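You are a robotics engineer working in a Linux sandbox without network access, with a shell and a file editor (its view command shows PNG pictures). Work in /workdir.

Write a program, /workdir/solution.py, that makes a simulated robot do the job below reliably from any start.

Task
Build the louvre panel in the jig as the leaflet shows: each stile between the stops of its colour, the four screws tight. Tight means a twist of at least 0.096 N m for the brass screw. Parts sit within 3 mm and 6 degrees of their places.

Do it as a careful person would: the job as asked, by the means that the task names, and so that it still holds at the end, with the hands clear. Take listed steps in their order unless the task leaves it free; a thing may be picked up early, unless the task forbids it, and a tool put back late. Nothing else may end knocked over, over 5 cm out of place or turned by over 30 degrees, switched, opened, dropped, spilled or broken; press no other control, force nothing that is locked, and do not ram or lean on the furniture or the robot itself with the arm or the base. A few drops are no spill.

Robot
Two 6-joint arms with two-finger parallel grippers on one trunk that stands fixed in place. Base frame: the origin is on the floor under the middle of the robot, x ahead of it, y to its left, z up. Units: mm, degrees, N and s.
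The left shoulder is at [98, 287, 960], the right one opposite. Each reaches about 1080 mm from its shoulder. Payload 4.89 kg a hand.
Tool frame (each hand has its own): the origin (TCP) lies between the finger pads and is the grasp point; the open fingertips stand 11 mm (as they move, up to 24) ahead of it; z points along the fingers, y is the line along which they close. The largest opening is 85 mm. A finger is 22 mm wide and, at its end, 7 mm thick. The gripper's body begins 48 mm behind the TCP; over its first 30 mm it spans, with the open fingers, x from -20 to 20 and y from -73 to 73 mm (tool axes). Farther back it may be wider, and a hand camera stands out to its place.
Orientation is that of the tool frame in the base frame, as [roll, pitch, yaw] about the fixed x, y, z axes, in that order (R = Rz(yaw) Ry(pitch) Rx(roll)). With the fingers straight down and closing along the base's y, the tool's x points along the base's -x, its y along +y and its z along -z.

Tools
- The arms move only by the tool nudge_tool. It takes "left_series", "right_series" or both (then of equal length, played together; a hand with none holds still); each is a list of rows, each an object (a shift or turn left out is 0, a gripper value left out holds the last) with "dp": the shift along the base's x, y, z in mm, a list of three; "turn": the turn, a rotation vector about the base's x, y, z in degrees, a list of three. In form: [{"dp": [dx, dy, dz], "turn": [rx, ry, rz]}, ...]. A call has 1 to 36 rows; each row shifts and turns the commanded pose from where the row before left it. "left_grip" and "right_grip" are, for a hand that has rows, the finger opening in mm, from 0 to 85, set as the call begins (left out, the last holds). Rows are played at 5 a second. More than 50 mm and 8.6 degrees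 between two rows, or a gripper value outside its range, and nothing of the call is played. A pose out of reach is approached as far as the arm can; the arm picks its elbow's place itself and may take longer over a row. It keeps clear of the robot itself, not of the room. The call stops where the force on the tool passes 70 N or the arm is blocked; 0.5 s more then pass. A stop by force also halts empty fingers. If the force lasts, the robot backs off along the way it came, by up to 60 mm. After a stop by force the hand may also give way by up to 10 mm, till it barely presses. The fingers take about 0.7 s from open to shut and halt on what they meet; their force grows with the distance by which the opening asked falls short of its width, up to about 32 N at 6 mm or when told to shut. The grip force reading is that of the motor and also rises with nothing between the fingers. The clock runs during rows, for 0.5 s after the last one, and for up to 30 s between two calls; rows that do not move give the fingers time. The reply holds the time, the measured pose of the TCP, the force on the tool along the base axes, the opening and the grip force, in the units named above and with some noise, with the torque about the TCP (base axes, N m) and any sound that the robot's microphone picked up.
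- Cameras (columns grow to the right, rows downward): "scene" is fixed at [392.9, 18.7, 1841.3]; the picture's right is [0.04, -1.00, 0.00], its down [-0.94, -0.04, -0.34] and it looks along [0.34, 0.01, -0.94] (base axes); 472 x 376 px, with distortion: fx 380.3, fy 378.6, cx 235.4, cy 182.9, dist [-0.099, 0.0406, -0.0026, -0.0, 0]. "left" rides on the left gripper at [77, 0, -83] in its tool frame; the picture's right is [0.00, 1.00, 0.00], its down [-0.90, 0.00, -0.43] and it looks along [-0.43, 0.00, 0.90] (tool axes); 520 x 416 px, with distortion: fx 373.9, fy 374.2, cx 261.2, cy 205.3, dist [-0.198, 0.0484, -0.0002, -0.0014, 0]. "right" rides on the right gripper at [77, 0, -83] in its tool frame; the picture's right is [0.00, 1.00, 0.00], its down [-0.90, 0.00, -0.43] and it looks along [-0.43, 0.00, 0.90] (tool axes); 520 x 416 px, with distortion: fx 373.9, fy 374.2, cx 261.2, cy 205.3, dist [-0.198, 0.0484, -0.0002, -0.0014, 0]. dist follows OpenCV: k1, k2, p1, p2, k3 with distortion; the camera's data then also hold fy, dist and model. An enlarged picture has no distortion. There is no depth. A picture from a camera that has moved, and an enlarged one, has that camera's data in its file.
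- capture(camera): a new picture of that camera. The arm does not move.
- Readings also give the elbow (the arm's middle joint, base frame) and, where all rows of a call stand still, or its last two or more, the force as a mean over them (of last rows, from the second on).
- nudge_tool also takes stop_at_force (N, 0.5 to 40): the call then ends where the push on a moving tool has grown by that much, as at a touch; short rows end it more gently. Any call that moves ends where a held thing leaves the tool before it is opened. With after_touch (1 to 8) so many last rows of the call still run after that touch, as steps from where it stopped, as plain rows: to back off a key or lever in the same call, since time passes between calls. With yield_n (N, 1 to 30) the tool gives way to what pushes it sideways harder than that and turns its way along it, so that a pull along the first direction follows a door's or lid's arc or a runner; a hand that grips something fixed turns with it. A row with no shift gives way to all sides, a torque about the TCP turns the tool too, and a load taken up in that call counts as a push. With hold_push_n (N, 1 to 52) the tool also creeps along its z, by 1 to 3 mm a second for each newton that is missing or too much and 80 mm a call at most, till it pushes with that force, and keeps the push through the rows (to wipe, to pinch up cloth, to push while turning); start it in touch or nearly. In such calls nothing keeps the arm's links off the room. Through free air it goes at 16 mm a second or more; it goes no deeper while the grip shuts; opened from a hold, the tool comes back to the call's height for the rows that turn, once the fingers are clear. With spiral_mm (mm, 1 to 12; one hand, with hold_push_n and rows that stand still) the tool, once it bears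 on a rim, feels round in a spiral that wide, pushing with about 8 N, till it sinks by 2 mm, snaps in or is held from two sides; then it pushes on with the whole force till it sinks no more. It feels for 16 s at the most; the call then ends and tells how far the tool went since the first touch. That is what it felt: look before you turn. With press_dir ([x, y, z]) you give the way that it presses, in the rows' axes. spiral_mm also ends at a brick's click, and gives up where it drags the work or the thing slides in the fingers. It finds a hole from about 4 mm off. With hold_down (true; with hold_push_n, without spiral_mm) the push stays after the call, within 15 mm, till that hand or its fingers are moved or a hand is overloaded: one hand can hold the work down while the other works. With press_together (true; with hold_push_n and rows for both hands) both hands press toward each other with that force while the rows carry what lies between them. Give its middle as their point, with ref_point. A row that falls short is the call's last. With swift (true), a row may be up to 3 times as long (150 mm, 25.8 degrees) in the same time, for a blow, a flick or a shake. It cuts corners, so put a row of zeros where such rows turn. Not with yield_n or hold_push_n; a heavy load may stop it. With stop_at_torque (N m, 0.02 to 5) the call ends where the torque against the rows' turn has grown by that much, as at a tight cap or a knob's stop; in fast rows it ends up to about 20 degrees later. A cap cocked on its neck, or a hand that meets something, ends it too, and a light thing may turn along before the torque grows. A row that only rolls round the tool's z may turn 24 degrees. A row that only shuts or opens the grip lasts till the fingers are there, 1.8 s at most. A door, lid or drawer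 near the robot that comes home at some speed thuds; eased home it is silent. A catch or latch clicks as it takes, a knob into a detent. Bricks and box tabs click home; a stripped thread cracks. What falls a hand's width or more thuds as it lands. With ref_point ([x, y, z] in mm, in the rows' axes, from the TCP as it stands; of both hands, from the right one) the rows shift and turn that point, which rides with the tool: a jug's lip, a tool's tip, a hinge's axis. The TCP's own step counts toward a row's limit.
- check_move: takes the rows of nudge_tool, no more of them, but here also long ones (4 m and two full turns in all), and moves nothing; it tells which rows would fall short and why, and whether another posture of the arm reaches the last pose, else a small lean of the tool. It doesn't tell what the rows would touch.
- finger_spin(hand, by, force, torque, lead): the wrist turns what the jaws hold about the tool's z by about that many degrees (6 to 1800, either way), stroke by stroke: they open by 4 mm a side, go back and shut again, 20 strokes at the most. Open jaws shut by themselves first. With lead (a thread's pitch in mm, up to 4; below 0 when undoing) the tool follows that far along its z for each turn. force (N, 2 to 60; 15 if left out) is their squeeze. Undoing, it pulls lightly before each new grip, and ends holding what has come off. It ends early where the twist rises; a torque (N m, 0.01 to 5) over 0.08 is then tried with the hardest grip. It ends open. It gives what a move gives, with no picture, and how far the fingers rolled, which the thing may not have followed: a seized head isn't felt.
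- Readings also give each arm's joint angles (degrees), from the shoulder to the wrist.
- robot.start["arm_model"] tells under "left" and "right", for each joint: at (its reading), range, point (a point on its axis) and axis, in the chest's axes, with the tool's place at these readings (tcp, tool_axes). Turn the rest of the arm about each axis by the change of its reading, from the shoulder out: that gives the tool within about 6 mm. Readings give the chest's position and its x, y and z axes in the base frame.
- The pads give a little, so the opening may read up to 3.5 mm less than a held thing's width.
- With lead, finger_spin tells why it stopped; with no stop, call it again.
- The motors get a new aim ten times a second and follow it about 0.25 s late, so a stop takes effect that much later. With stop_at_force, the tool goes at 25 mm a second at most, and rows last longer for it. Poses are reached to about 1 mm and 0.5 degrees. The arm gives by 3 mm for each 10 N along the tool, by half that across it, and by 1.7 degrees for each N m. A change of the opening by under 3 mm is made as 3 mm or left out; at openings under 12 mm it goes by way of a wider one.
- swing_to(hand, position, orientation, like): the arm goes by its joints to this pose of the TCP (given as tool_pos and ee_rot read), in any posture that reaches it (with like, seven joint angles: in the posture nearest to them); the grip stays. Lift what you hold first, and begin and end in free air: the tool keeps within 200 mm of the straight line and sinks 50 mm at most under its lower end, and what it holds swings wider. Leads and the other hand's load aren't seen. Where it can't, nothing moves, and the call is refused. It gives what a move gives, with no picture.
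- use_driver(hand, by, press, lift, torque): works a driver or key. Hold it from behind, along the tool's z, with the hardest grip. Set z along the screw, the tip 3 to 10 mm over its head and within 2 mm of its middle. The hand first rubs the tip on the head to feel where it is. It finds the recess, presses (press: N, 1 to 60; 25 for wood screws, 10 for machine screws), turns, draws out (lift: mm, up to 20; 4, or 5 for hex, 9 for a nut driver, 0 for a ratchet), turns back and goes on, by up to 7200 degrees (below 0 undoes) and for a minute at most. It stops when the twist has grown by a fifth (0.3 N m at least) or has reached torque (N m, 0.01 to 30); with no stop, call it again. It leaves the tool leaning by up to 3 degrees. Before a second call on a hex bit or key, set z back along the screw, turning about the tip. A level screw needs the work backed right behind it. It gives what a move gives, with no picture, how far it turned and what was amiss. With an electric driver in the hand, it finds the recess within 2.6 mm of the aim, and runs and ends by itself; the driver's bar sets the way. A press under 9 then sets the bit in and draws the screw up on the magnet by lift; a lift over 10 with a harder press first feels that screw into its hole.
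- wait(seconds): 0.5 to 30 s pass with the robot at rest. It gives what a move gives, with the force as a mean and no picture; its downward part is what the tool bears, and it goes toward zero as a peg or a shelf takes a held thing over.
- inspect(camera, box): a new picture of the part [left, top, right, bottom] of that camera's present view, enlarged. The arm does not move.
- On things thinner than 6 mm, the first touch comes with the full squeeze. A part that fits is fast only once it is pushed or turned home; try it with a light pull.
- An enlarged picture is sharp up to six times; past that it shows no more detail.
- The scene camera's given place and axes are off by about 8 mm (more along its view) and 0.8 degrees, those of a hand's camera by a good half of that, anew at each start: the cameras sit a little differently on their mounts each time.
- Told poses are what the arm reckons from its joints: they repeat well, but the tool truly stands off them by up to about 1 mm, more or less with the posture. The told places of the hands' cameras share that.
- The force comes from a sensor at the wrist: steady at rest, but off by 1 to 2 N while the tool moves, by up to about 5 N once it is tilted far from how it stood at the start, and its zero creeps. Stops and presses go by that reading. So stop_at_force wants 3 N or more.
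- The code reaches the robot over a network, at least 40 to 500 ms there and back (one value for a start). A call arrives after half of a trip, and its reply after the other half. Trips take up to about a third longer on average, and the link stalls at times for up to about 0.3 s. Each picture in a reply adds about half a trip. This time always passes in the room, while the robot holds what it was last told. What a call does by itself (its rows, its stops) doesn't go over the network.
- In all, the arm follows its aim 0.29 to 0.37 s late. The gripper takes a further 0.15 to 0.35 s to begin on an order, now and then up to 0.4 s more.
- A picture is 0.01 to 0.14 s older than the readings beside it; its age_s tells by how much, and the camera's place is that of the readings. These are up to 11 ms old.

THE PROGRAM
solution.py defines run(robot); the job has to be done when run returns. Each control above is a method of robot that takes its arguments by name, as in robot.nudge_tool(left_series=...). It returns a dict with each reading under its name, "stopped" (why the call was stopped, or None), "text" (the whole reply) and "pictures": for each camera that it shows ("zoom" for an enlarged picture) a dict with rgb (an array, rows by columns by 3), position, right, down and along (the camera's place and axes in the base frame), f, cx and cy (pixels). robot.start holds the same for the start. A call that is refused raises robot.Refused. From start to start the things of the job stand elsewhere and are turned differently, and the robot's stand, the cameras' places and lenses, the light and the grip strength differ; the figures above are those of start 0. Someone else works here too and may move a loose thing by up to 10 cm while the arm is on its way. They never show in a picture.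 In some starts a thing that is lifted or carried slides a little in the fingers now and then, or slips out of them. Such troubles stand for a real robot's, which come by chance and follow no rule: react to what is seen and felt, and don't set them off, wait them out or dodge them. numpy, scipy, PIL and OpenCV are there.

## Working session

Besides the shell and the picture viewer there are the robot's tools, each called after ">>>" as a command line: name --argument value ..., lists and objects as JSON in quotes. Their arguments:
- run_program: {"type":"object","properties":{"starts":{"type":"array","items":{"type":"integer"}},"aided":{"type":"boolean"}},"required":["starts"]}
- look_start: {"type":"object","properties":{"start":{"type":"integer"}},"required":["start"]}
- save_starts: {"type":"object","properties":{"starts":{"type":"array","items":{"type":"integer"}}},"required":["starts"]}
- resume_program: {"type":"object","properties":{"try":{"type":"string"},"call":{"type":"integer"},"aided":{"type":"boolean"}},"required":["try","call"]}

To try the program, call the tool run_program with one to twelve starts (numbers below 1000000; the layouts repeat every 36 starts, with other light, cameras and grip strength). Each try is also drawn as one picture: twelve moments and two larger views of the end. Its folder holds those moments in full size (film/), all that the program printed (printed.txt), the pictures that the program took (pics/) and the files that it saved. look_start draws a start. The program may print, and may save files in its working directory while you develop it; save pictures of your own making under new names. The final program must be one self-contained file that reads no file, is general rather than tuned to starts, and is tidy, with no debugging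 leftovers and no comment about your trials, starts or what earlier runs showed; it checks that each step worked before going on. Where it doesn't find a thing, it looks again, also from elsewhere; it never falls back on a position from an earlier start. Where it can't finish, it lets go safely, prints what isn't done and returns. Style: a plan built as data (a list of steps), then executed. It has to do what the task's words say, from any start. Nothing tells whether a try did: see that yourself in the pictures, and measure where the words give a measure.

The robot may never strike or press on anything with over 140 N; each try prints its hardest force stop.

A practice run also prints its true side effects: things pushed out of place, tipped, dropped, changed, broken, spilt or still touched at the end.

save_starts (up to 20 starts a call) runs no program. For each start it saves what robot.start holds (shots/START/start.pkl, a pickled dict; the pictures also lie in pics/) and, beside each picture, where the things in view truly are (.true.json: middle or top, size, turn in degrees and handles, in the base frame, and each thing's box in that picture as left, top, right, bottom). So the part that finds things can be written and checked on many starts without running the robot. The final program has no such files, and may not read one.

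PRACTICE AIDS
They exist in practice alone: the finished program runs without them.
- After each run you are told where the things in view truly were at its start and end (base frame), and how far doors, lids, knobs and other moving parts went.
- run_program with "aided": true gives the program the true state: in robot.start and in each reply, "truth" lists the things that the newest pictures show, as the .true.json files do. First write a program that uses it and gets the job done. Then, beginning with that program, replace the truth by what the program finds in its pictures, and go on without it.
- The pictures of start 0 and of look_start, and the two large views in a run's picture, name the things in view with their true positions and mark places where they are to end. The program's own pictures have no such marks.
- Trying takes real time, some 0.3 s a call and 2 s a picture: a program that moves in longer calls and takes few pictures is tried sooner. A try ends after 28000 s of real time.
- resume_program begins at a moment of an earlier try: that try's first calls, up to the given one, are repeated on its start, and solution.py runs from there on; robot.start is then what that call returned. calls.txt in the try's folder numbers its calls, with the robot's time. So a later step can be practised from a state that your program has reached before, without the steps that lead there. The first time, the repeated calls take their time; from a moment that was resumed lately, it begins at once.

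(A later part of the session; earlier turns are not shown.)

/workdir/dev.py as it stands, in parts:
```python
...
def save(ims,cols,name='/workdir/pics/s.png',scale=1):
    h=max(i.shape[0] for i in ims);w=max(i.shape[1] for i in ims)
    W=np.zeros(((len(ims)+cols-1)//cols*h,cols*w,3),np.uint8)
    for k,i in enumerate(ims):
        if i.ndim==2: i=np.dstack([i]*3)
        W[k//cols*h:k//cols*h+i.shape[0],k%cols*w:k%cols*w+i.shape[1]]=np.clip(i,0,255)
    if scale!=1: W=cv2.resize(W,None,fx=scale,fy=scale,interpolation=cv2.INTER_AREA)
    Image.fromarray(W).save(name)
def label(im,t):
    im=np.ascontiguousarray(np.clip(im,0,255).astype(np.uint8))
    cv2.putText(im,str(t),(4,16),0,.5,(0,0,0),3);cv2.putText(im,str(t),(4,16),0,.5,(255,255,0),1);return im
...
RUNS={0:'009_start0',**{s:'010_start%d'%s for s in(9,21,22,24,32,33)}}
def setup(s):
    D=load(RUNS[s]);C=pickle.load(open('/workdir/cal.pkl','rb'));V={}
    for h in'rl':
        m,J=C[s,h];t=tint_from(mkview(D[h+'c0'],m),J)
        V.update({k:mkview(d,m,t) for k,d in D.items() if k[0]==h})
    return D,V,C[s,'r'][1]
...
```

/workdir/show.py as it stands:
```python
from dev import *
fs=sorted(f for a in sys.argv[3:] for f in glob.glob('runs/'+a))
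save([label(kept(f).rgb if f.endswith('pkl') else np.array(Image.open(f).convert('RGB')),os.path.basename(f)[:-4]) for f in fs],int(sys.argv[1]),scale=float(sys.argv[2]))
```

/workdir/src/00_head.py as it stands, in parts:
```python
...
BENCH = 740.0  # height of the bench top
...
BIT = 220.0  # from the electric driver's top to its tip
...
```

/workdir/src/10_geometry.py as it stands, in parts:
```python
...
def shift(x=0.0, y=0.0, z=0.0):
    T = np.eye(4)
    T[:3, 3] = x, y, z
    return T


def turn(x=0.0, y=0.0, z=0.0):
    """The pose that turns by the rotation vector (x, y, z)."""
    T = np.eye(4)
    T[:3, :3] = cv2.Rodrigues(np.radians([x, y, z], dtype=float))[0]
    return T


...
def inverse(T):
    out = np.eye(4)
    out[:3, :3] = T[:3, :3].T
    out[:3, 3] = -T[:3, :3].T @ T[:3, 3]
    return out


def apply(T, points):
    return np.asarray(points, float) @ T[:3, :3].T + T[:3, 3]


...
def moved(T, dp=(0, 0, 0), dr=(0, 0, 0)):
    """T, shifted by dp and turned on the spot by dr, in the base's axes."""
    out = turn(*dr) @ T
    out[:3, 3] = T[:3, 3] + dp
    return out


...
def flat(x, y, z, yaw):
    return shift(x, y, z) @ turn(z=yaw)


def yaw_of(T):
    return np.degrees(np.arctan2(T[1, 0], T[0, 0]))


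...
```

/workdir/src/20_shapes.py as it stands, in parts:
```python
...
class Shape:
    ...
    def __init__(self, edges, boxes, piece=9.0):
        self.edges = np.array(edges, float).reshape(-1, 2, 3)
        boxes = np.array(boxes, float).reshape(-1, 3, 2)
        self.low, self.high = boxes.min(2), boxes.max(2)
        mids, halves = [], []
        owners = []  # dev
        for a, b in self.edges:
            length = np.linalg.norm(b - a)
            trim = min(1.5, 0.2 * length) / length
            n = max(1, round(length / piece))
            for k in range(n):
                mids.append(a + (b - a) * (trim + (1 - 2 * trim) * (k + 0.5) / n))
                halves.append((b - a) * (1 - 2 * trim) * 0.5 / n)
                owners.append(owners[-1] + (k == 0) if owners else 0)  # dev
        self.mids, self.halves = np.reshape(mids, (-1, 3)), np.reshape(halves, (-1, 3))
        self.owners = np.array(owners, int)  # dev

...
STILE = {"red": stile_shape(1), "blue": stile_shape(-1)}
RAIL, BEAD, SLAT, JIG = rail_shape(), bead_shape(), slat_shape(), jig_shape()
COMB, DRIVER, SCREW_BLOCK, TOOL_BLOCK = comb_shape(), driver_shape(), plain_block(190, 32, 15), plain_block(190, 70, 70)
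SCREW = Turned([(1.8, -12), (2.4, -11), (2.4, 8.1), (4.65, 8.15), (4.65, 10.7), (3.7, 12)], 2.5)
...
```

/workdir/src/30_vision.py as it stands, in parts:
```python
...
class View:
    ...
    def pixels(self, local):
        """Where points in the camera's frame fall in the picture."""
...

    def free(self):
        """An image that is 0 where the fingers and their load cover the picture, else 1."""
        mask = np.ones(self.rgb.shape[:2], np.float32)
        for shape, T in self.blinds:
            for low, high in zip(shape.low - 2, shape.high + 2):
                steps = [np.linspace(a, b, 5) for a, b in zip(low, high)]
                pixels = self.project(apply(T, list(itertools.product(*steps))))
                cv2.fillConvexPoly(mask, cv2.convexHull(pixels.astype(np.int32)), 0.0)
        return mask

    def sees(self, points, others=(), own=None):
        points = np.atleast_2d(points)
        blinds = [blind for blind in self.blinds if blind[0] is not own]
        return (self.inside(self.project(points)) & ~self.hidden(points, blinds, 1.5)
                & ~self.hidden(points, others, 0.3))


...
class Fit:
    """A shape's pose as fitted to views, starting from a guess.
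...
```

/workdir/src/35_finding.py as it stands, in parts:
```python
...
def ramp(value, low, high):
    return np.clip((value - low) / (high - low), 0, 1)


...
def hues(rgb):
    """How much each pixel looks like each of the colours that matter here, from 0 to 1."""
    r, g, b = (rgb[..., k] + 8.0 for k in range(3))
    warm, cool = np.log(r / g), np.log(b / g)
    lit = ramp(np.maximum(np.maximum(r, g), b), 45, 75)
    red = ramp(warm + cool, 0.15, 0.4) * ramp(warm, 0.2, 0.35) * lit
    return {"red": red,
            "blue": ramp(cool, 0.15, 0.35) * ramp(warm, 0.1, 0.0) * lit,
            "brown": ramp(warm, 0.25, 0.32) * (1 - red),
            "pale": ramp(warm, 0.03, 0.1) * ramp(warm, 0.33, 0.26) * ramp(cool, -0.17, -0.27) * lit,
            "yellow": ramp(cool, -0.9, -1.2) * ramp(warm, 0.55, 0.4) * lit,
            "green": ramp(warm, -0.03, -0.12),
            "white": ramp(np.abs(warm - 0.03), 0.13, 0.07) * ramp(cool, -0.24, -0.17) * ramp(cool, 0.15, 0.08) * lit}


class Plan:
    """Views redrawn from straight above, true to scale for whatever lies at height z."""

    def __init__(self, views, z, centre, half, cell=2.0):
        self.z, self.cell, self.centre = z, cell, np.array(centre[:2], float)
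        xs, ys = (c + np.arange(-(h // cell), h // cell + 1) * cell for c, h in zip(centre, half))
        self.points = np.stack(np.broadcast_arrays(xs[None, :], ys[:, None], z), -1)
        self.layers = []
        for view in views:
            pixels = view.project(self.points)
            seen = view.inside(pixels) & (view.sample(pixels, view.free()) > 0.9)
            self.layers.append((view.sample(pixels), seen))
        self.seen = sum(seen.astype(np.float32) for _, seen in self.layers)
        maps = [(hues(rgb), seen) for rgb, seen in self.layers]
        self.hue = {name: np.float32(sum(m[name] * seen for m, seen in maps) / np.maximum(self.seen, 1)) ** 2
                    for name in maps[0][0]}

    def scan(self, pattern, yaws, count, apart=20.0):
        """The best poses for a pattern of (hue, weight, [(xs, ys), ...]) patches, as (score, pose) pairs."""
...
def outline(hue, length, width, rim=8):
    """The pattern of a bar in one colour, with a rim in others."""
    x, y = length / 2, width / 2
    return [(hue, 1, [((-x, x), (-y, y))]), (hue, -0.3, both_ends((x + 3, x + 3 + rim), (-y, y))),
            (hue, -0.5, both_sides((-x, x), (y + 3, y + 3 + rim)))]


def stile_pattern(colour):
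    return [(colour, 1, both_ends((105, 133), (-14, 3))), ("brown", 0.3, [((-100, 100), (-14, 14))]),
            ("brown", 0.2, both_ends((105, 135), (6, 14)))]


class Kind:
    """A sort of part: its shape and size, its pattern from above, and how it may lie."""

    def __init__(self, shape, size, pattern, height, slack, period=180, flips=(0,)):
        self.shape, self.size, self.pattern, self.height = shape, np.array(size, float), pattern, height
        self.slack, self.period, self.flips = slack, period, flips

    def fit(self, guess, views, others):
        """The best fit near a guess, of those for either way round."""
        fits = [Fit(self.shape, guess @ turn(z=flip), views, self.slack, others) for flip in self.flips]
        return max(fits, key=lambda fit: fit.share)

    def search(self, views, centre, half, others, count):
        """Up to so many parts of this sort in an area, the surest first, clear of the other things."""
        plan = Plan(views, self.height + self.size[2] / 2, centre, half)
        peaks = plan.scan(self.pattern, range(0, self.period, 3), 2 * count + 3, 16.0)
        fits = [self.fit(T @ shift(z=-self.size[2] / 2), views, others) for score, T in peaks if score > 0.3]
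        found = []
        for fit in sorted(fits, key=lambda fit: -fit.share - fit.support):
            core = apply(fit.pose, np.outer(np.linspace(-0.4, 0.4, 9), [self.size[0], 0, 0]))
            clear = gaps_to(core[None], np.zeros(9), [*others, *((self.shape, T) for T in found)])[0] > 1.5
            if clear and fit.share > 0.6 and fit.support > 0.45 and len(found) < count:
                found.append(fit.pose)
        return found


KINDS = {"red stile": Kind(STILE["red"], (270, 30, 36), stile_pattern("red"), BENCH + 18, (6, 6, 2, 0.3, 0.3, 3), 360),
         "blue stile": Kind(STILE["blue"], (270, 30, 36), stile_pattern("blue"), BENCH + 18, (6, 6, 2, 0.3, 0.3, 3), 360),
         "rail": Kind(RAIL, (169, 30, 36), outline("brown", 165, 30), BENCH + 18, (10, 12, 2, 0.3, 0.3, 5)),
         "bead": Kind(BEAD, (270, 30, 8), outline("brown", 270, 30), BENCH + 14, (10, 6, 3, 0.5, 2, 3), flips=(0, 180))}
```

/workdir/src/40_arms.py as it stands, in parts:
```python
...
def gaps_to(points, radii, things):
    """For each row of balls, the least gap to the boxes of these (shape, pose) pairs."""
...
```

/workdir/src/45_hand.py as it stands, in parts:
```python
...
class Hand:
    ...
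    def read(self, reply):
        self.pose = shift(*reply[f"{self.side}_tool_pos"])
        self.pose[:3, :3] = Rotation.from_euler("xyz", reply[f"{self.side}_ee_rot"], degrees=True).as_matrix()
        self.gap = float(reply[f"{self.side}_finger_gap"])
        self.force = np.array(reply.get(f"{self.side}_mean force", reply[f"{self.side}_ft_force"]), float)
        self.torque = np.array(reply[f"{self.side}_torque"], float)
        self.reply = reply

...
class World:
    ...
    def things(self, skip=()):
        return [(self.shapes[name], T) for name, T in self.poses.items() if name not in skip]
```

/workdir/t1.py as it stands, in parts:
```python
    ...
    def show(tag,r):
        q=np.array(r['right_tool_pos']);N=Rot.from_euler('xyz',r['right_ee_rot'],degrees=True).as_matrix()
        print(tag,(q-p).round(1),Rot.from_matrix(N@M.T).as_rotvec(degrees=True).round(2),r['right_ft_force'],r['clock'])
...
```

View /workdir/pics/s.png

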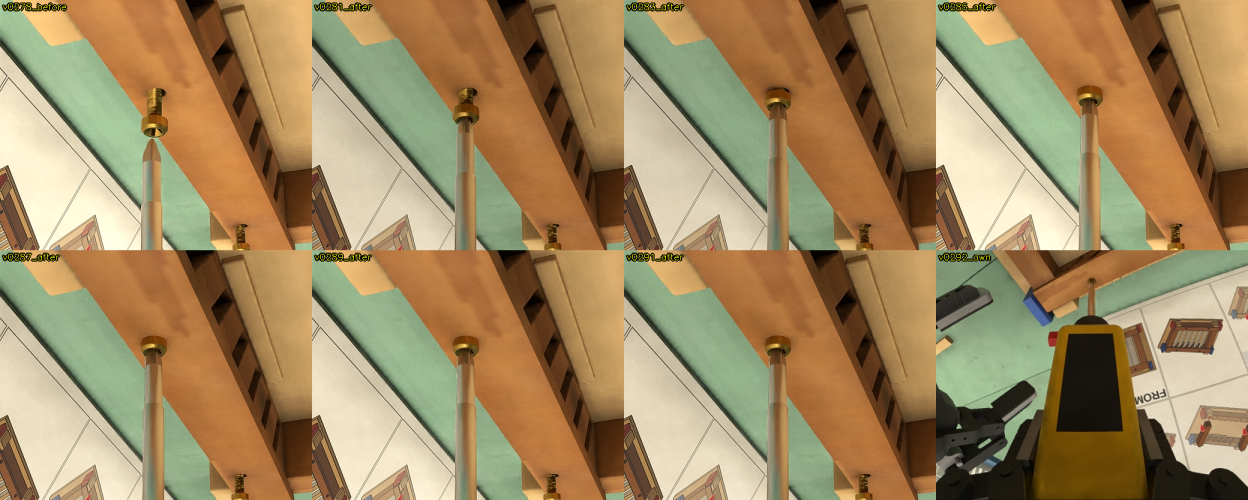

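```bash
cd /workdir
cat > q6.py <<'E'
from dev import *
ims=[]
for s in RUNS:
    D,V,J=setup(s)
    c=apply(J,(90,300,0))
    P=Plan([V['ls3'],V['ls4']],743,c,(230,240),1.5)
    rgb=np.where(P.layers[0][1][...,None],P.layers[0][0],P.layers[1][0]*P.layers[1][1][...,None])
    r,g,b=(rgb[...,k]+8 for k in range(3));warm,cool=np.log(r/g),np.log(b/g)
    lum=np.log(rgb.sum(2)+24)
    dark=cv2.morphologyEx(lum,cv2.MORPH_BLACKHAT,cv2.getStructuringElement(cv2.MORPH_ELLIPSE,(9,9)))
    ims+=[label(rgb,s),np.dstack([ramp(warm,-.1,.15)*ramp(cool,-.3,-.5)*255]*3),np.dstack([ramp(warm,-.1,.1)*ramp(cool,-.25,-.45)*ramp(dark,.15,.4)*255]*3)]
save(ims,6,scale=.85)
E
python3 q6.py
```

```text
(no output)
```

View /workdir/pics/s.png

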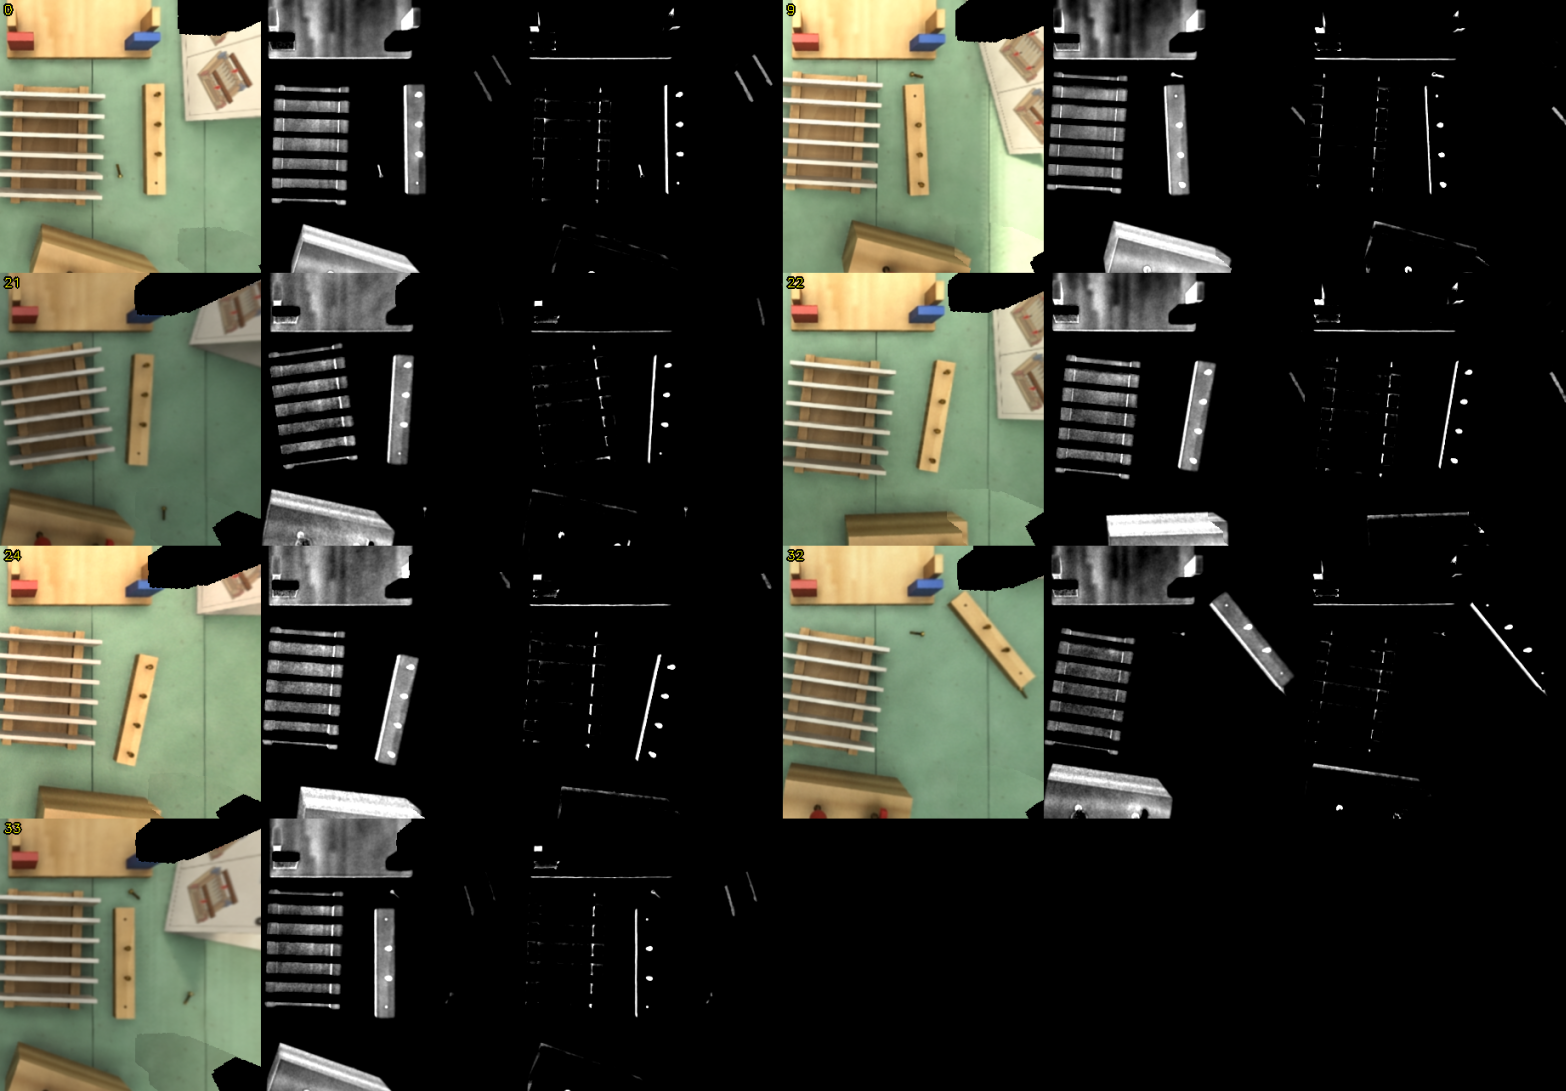

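```bash
cd /workdir && python3 - <<'E'
p='/workdir/src/30_vision.py';s=open(p).read()
a=s.index('    def free(self):');b=s.index('    def sees(')
s=s[:a]+'''    def free(self, others=()):
        """An image that is 0 where the fingers or these other things cover the picture, else 1."""
        mask = np.ones(self.rgb.shape[:2], np.float32)
        for shape, T in [*self.blinds, *others]:
            for low, high in zip(shape.low - 2, shape.high + 2):
                steps = [np.linspace(a, b, 7) for a, b in zip(low, high)]
                local = apply(inverse(self.pose) @ T, list(itertools.product(*steps)))
                local = local[local[:, 2] > 0.3 * np.hypot(local[:, 0], local[:, 1])]
                if len(local):
                    cv2.fillConvexPoly(mask, cv2.convexHull(self.pixels(local).astype(np.int32)), 0.0)
        return mask

'''+s[b:]
open(p,'w').write(s)
p='/workdir/src/20_shapes.py';s=open(p).read()
s=s.replace('''        self.low, self.high = boxes.min(2), boxes.max(2)
''','''        self.low, self.high = boxes.min(2), boxes.max(2)
        self.size = self.high.max(0, initial=0) - self.low.min(0, initial=0)
''')
open(p,'w').write(s)
p='/workdir/src/35_finding.py';s=open(p).read()
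s=s.replace('''    red = ramp(''','''    speck = cv2.morphologyEx(np.log(g), cv2.MORPH_BLACKHAT, np.ones((11, 11), np.uint8))
    red = ramp(''')
s=s.replace('''            "green": ramp(warm, -0.03, -0.12),
''','''            "wood": ramp(warm, 0.03, 0.1) * ramp(cool, -0.17, -0.27),
            "brass": ramp(speck, 0.08, 0.45) * ramp(warm - cv2.blur(warm, (21, 21)), -0.02, 0.08),
''')
s=s.replace("def __init__(self, views, z, centre, half, cell=2.0):","def __init__(self, views, z, centre, half, cell=2.0, others=()):").replace("view.free())","view.free(others))")
a=s.index('class Kind:')
s=s[:a]+'''class Kind:
    """A sort of thing: its shape, how it rests on the bench, and its pattern from above at height top."""

    def __init__(self, shape, rest, pattern, top, slack, period=180, flips=(0,), cell=2.0):
        self.shape, self.rest, self.pattern, self.top = shape, rest, pattern, top
        self.slack, self.period, self.flips, self.cell = slack, period, flips, cell

    def fit(self, guess, views, others):
        """The best fit near a guess, of those for each way round."""
        fits = [Fit(self.shape, moved(guess, dr=(0, 0, flip)), views, self.slack, others) for flip in self.flips]
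        return max(fits, key=lambda fit: fit.share)

    def guesses(self, views, centre, half, count, others=()):
        plan = Plan(views, BENCH + self.top, centre, half, self.cell, others)
        peaks = plan.scan(self.pattern, range(0, self.period, 3 if self.cell > 1 else 15), count, 16.0)
        return [(score, T @ shift(z=-self.top) @ self.rest) for score, T in peaks]

    def search(self, views, centre, half, others, count):
        """Up to so many things of this sort in an area, the surest first, clear of the other things."""
        fits = [self.fit(T, views, others) for score, T in self.guesses(views, centre, half, 2 * count + 3) if score > 0.25]
        middle = (self.shape.low[0] + self.shape.high[0]) / 2
        spine = middle + np.outer(np.linspace(-0.4, 0.4, 9), [self.shape.size[0], 0, 0])
        found = []
        for fit in sorted(fits, key=lambda fit: -fit.share - fit.support):
            clear = gaps_to(apply(fit.pose, spine)[None], np.zeros(9), [*others, *((self.shape, T) for T in found)])[0] > 1.5
            if clear and fit.share > 0.6 and fit.support > 0.45 and len(found) < count:
                found.append(fit.pose)
        return found


CROSS = [("yellow", 1, [((-17, 17), (-17, 17))]), ("yellow", -0.6, [((-5, 5), (-1, 1)), ((-1, 1), (-5, 5))])]
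KINDS = {
    "red stile": Kind(STILE["red"], shift(z=18), stile_pattern("red"), 36, (6, 6, 2, 0.3, 0.3, 3), 360),
    "blue stile": Kind(STILE["blue"], shift(z=18), stile_pattern("blue"), 36, (6, 6, 2, 0.3, 0.3, 3), 360),
    "rail": Kind(RAIL, shift(z=18), outline("brown", 165, 30), 36, (10, 12, 2, 0.3, 0.3, 5)),
    "bead": Kind(BEAD, shift(z=14), outline("brown", 270, 30), 18, (10, 6, 3, 0.5, 2, 3), flips=(0, 180)),
    "slat": Kind(SLAT, shift(z=27), outline("white", 169, 7), 46, (8, 6, 1, 2, 0.3, 3)),
    "comb": Kind(COMB, shift(), outline("wood", 196, 126), 22, (10, 8, 0, 0, 0, 4)),
    "screw block": Kind(SCREW_BLOCK, shift(), outline("wood", 190, 32), 15, (8, 8, 0, 0, 0, 4)),
    "driver": Kind(DRIVER, shift(z=226.5), CROSS, 226.5, (4, 4, 1, 0.5, 0.5, 10), 90, (0, 90), 1.0),
    "screw": Kind(SCREW, shift(z=3.4) @ turn(y=83), outline("brass", 22, 5, 3), 3, (0, 3, 4, 14, 0, 0), 180, (0, 180), 1.0),
}
'''
open(p,'w').write(s)
E
cat > q7.py <<'E'
from dev import *
ims=[]
for s in RUNS:
    D,V,J=setup(s);vs=[V['ls3'],V['ls4']];c=apply(J,(60,330,0));print('---',s)
    th={}
    for d in D.values():
        for t in d.get('truth') or []: th[(t['name'],tuple(t['centre']))]=t
    def err(T,w):
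        a=[t for t in th.values() if w in t['name']]
        if not a: return 'x'
        t=min(a,key=lambda t:np.linalg.norm(t['centre'][:2]-T[:2,3]));return (T[:2,3]-t['centre'][:2]).round(1).tolist()
    t0=time.time();things=[(JIG,J)]
    for n,k,w in(('driver',1,'electric'),('slat',6,'louvre slat'),('comb',1,'comb'),('screw block',1,'screw block')):
        K=KINDS[n];cc,hh=(apply(J,(50,500,0)),(200,170)) if n=='driver' else (c,(330,300))
        g=K.guesses(vs,cc,hh,k+2)
        f=K.search(vs,cc,hh,things,k);things+=[(K.shape,T) for T in f]
        print(n,np.array([x[0] for x in g]),[err(T,w) for T in f],[round(K.fit(T,vs,[t for t in things if t[1] is not T]).support,2) for T in f],round(time.time()-t0,1))
        if n=='driver' and f:
            b=max((Fit(TOOL_BLOCK,flat(*f[0][:2,3],BENCH,yaw_of(f[0])+a)@shift(-42),vs,(5,5,0,0,0,5),things) for a in(0,90,180,270)),key=lambda f:f.share);things.append((TOOL_BLOCK,b.pose));print('  block',b.share,yaw_of(b.pose),yaw_of(f[0]))
    for v in(V['ls3'],V['ls4'],V['lq1']):
        g=KINDS['screw'].guesses([v],apply(J,(150,300,0)),(170,250),4,things)
        print('  screws',[(round(a,2),np.round(np.linalg.norm(err(T,'brass'))).item(),round(KINDS['screw'].fit(T,[v],things).share,2)) for a,T in g],round(time.time()-t0,1))
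E
python3 q7.py 2>&1 | sed 's/np.float64//g'
```

```text
--- 0
driver [0.73 0.43 0.38] ['x'] [(0.99)] 0.4
  block 0.8934751326172573 17.207860208308656 17.065957559835464
slat [0.95 0.94 0.94 0.93 0.91 0.9  0.74 0.73] [[-0.9, -1.9], [-0.7, -0.3], [-1.0, 0.1], [-1.0, -0.0], [-0.8, -0.1], [-1.0, -0.4]] [(1.0), (1.0), (0.82), (0.64), (0.79), (0.59)] 1.5
comb [0.66 0.65 0.62] [] [] 2.3
screw block [0.99 0.75 0.75] [[-0.2, -0.4]] [(0.93)] 3.1
  screws [(0.86, 160.0, (0.55)), (0.86, 121.0, (0.5)), (0.85, 169.0, (0.55)), (0.77, 1.0, (0.97))] 3.4
  screws [(0.84, 113.0, (0.53)), (0.83, 118.0, (0.56)), (0.78, 2.0, (0.97)), (0.4, 107.0, (0.6))] 3.6
  screws [(0.91, 144.0, (0.5)), (0.85, 1.0, (0.97)), (0.51, 198.0, (0.52)), (0.5, 146.0, (0.53))] 3.9
--- 9
driver [0.75 0.48 0.37] [[-0.5, 0.5]] [(1.0)] 0.3
  block 0.8471719207050654 14.803243036875564 14.653214344138446
slat [0.93 0.91 0.9  0.88 0.87 0.86 0.86 0.85] [[-0.3, -2.5], [-0.8, -0.9], [-0.1, 0.5], [-1.6, -0.9], [0.2, -0.3], [-1.2, -0.4]] [(1.0), (1.0), (0.87), (0.64), (0.68), (0.65)] 1.4
comb [0.69 0.65 0.63] [] [] 2.2
screw block [0.94 0.72 0.7 ] [[-0.5, 0.0]] [(0.87)] 3.0
  screws [(0.9, 216.0, (0.81)), (0.8, 1.0, (0.94)), (0.4, 224.0, (0.67)), (0.27, 203.0, (0.98))] 3.2
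  screws [(0.83, 207.0, (0.69)), (0.69, 221.0, (0.59)), (0.31, 231.0, (0.58)), (0.19, 194.0, (0.4))] 3.5
  screws [(0.88, 1.0, (0.93)), (0.19, 16.0, (0.4)), (0.17, 205.0, (0.51)), (0.15, 17.0, (0.34))] 3.8
--- 21
driver [0.77 0.43 0.36] [[-0.1, 0.0]] [(0.97)] 0.3
  block 0.829285457740607 11.881036263458578 11.65921519853239
slat [0.97 0.96 0.95 0.95 0.94 0.92 0.76 0.76] [[-0.4, -2.0], [-0.3, -0.7], [0.3, 1.2], [-0.2, -1.1], [0.1, -2.4], [-0.3, -0.2]] [(1.0), (0.91), (0.85), (0.79), (0.66), (0.67)] 1.4
comb [0.64 0.62 0.61] [] [] 2.2
screw block [0.98 0.75 0.75] [[0.2, -0.3]] [(0.88)] 3.0
  screws [(0.66, 203.0, (0.89)), (0.46, 251.0, (0.56)), (0.44, 114.0, (0.47)), (0.44, 196.0, (0.94))] 3.3
  screws [(0.65, 2.0, (1.0)), (0.12, 15.0, (0.45)), (0.1, 99.0, (0.17)), (0.09, 104.0, (0.32))] 3.5
  screws [(0.72, 2.0, (0.98)), (0.16, 102.0, (0.44)), (0.16, 18.0, (0.44)), (0.08, 15.0, (0.4))] 3.8
--- 22
driver [0.78 0.42 0.38] ['x'] [(1.0)] 0.3
  block 0.9260566414582618 -1.8729221146797153 -1.781170673534274
slat [0.97 0.97 0.96 0.96 0.95 0.95 0.74 0.74] [[-0.1, -3.1], [0.3, -1.6], [-0.6, -1.0], [-0.3, -0.1], [-0.0, -1.7], [-0.3, -2.0]] [(1.0), (0.96), (0.83), (0.64), (0.69), (0.68)] 1.4
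comb [0.68 0.67 0.62] [] [] 2.2
screw block [0.95 0.72 0.71] [[-0.7, -0.7]] [(0.88)] 3.0
  screws [(0.81, 161.0, (0.5)), (0.68, 174.0, (0.75)), (0.26, 184.0, (0.93)), (0.26, 121.0, (0.62))] 3.3
  screws [(0.83, 151.0, (0.72)), (0.77, 167.0, (0.61)), (0.45, 154.0, (0.62)), (0.23, 176.0, (0.42))] 3.6
  screws [(0.3, 178.0, (0.53)), (0.19, 151.0, (0.67)), (0.13, 98.0, (0.58)), (0.12, 198.0, (0.74))] 3.8
--- 24
driver [0.76 0.44 0.39] ['x'] [(1.0)] 0.3
  block 0.9319685126283052 6.450500929096896 6.213165169340706
slat [0.85 0.85 0.84 0.83 0.8  0.78 0.68 0.64] [[-0.1, -0.9], [0.2, 0.3], [0.4, 0.2], [0.1, -0.8], [0.1, 0.3], [-0.1, 1.9]] [(0.69), (0.73), (0.72), (0.73), (0.76), (0.58)] 1.5
comb [0.68 0.67 0.66] [] [] 2.3
screw block [0.99 0.75 0.75] [[0.3, 0.4]] [(0.95)] 3.2
  screws [(0.57, 238.0, (0.56)), (0.53, 123.0, (0.91)), (0.46, 234.0, (0.55)), (0.37, 112.0, (1.0))] 3.4
  screws [(0.09, 98.0, (0.37)), (0.05, 82.0, (0.22)), (0.04, 136.0, (0.59)), (0.02, 148.0, 0.0)] 3.6
  screws [(0.14, 252.0, (0.66)), (0.11, 281.0, (0.51)), (0.1, 140.0, (0.5)), (0.09, 230.0, (0.51))] 3.9
--- 32
driver [0.81 0.39 0.38] [[0.2, -0.5]] [(0.99)] 0.3
  block 0.9402726131787111 8.285031276051088 9.316590447491004
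slat [0.98 0.97 0.97 0.97 0.93 0.89 0.81 0.74] [[-0.9, -0.9], [-1.2, 0.2], [-0.5, 0.7], [-0.5, 0.1], [-0.9, 1.5], [0.1, -0.4]] [(1.0), (0.93), (0.74), (0.82), (0.71), (0.66)] 1.6
comb [0.7  0.66 0.64] [] [] 2.5
screw block [0.98 0.76 0.75] [[-1.0, -0.7]] [(0.88)] 3.4
  screws [(0.59, 1.0, (1.0)), (0.5, 3.0, (1.0)), (0.14, 16.0, (0.49)), (0.08, 122.0, (0.52))] 3.7
  screws [(0.61, 1.0, (0.98)), (0.19, 228.0, (0.74)), (0.1, 16.0, (0.47)), (0.1, 202.0, (0.55))] 4.0
  screws [(0.83, 1.0, (0.96)), (0.6, 3.0, (0.8)), (0.26, 94.0, (0.47)), (0.19, 16.0, (0.48))] 4.2
--- 33
driver [0.65 0.43 0.38] [[-0.7, -0.4]] [(0.99)] 0.3
  block 0.8521529000301589 19.268834259209466 18.415026127693107
slat [0.99 0.97 0.97 0.96 0.95 0.94 0.75 0.74] [[-1.3, -2.4], [-0.6, -0.4], [-1.6, 0.5], [-1.9, 2.1], [-1.4, -0.6], [-1.2, -0.1]] [(1.0), (0.83), (0.72), (0.76), (0.57), (0.76)] 1.5
comb [0.67 0.64 0.62] [] [] 2.4
screw block [1.   0.76 0.76] [[-0.3, 0.3]] [(0.87)] 3.2
  screws [(0.82, 164.0, (0.83)), (0.8, 171.0, (0.73)), (0.73, 124.0, (0.84)), (0.71, 2.0, (1.0))] 3.5
  screws [(0.77, 113.0, (0.91)), (0.75, 119.0, (0.69)), (0.58, 2.0, (1.0))] 3.7
  screws [(0.88, 1.0, (0.97)), (0.87, 1.0, (0.94)), (0.42, 152.0, (0.5)), (0.36, 152.0, (0.49))] 4.0
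```

```bash
cd /workdir && cat > q1.py <<'E'
from dev import *
ims=[]
for s in (22,32):
    D,V,J=setup(s)
    for k in ('rs0','rs1','rs2'):
        ims.append(label(V[k].rgb,'%d %s'%(s,k)))
    th={}
    for d in D.values():
        for t in d.get('truth') or []: th[(t['name'],tuple(t['centre']))]=t
    print(J[:2,3],[(t['name'],t['centre'],t['yaw'],t['tilt']) for t in th.values() if 'bead' in t['name']])
save(ims,3,scale=.85)
E
python3 q1.py
```

```text
[ 777.7  -100.44] [('cover bead', [799.0, -168.0, 756.0], 179.0, 0), ('cover bead', [919.0, -490.0, 752.0], -175.0, 3), ('bead rest', [783.0, -476.0, 745.0], -90.0, 0)]
[777.86  50.25] [('cover bead', [839.0, -30.0, 756.0], -2.0, 0), ('cover bead', [834.0, -362.0, 754.0], -3.0, 0), ('bead rest', [835.0, -333.0, 745.0], -93.0, 0)]
```

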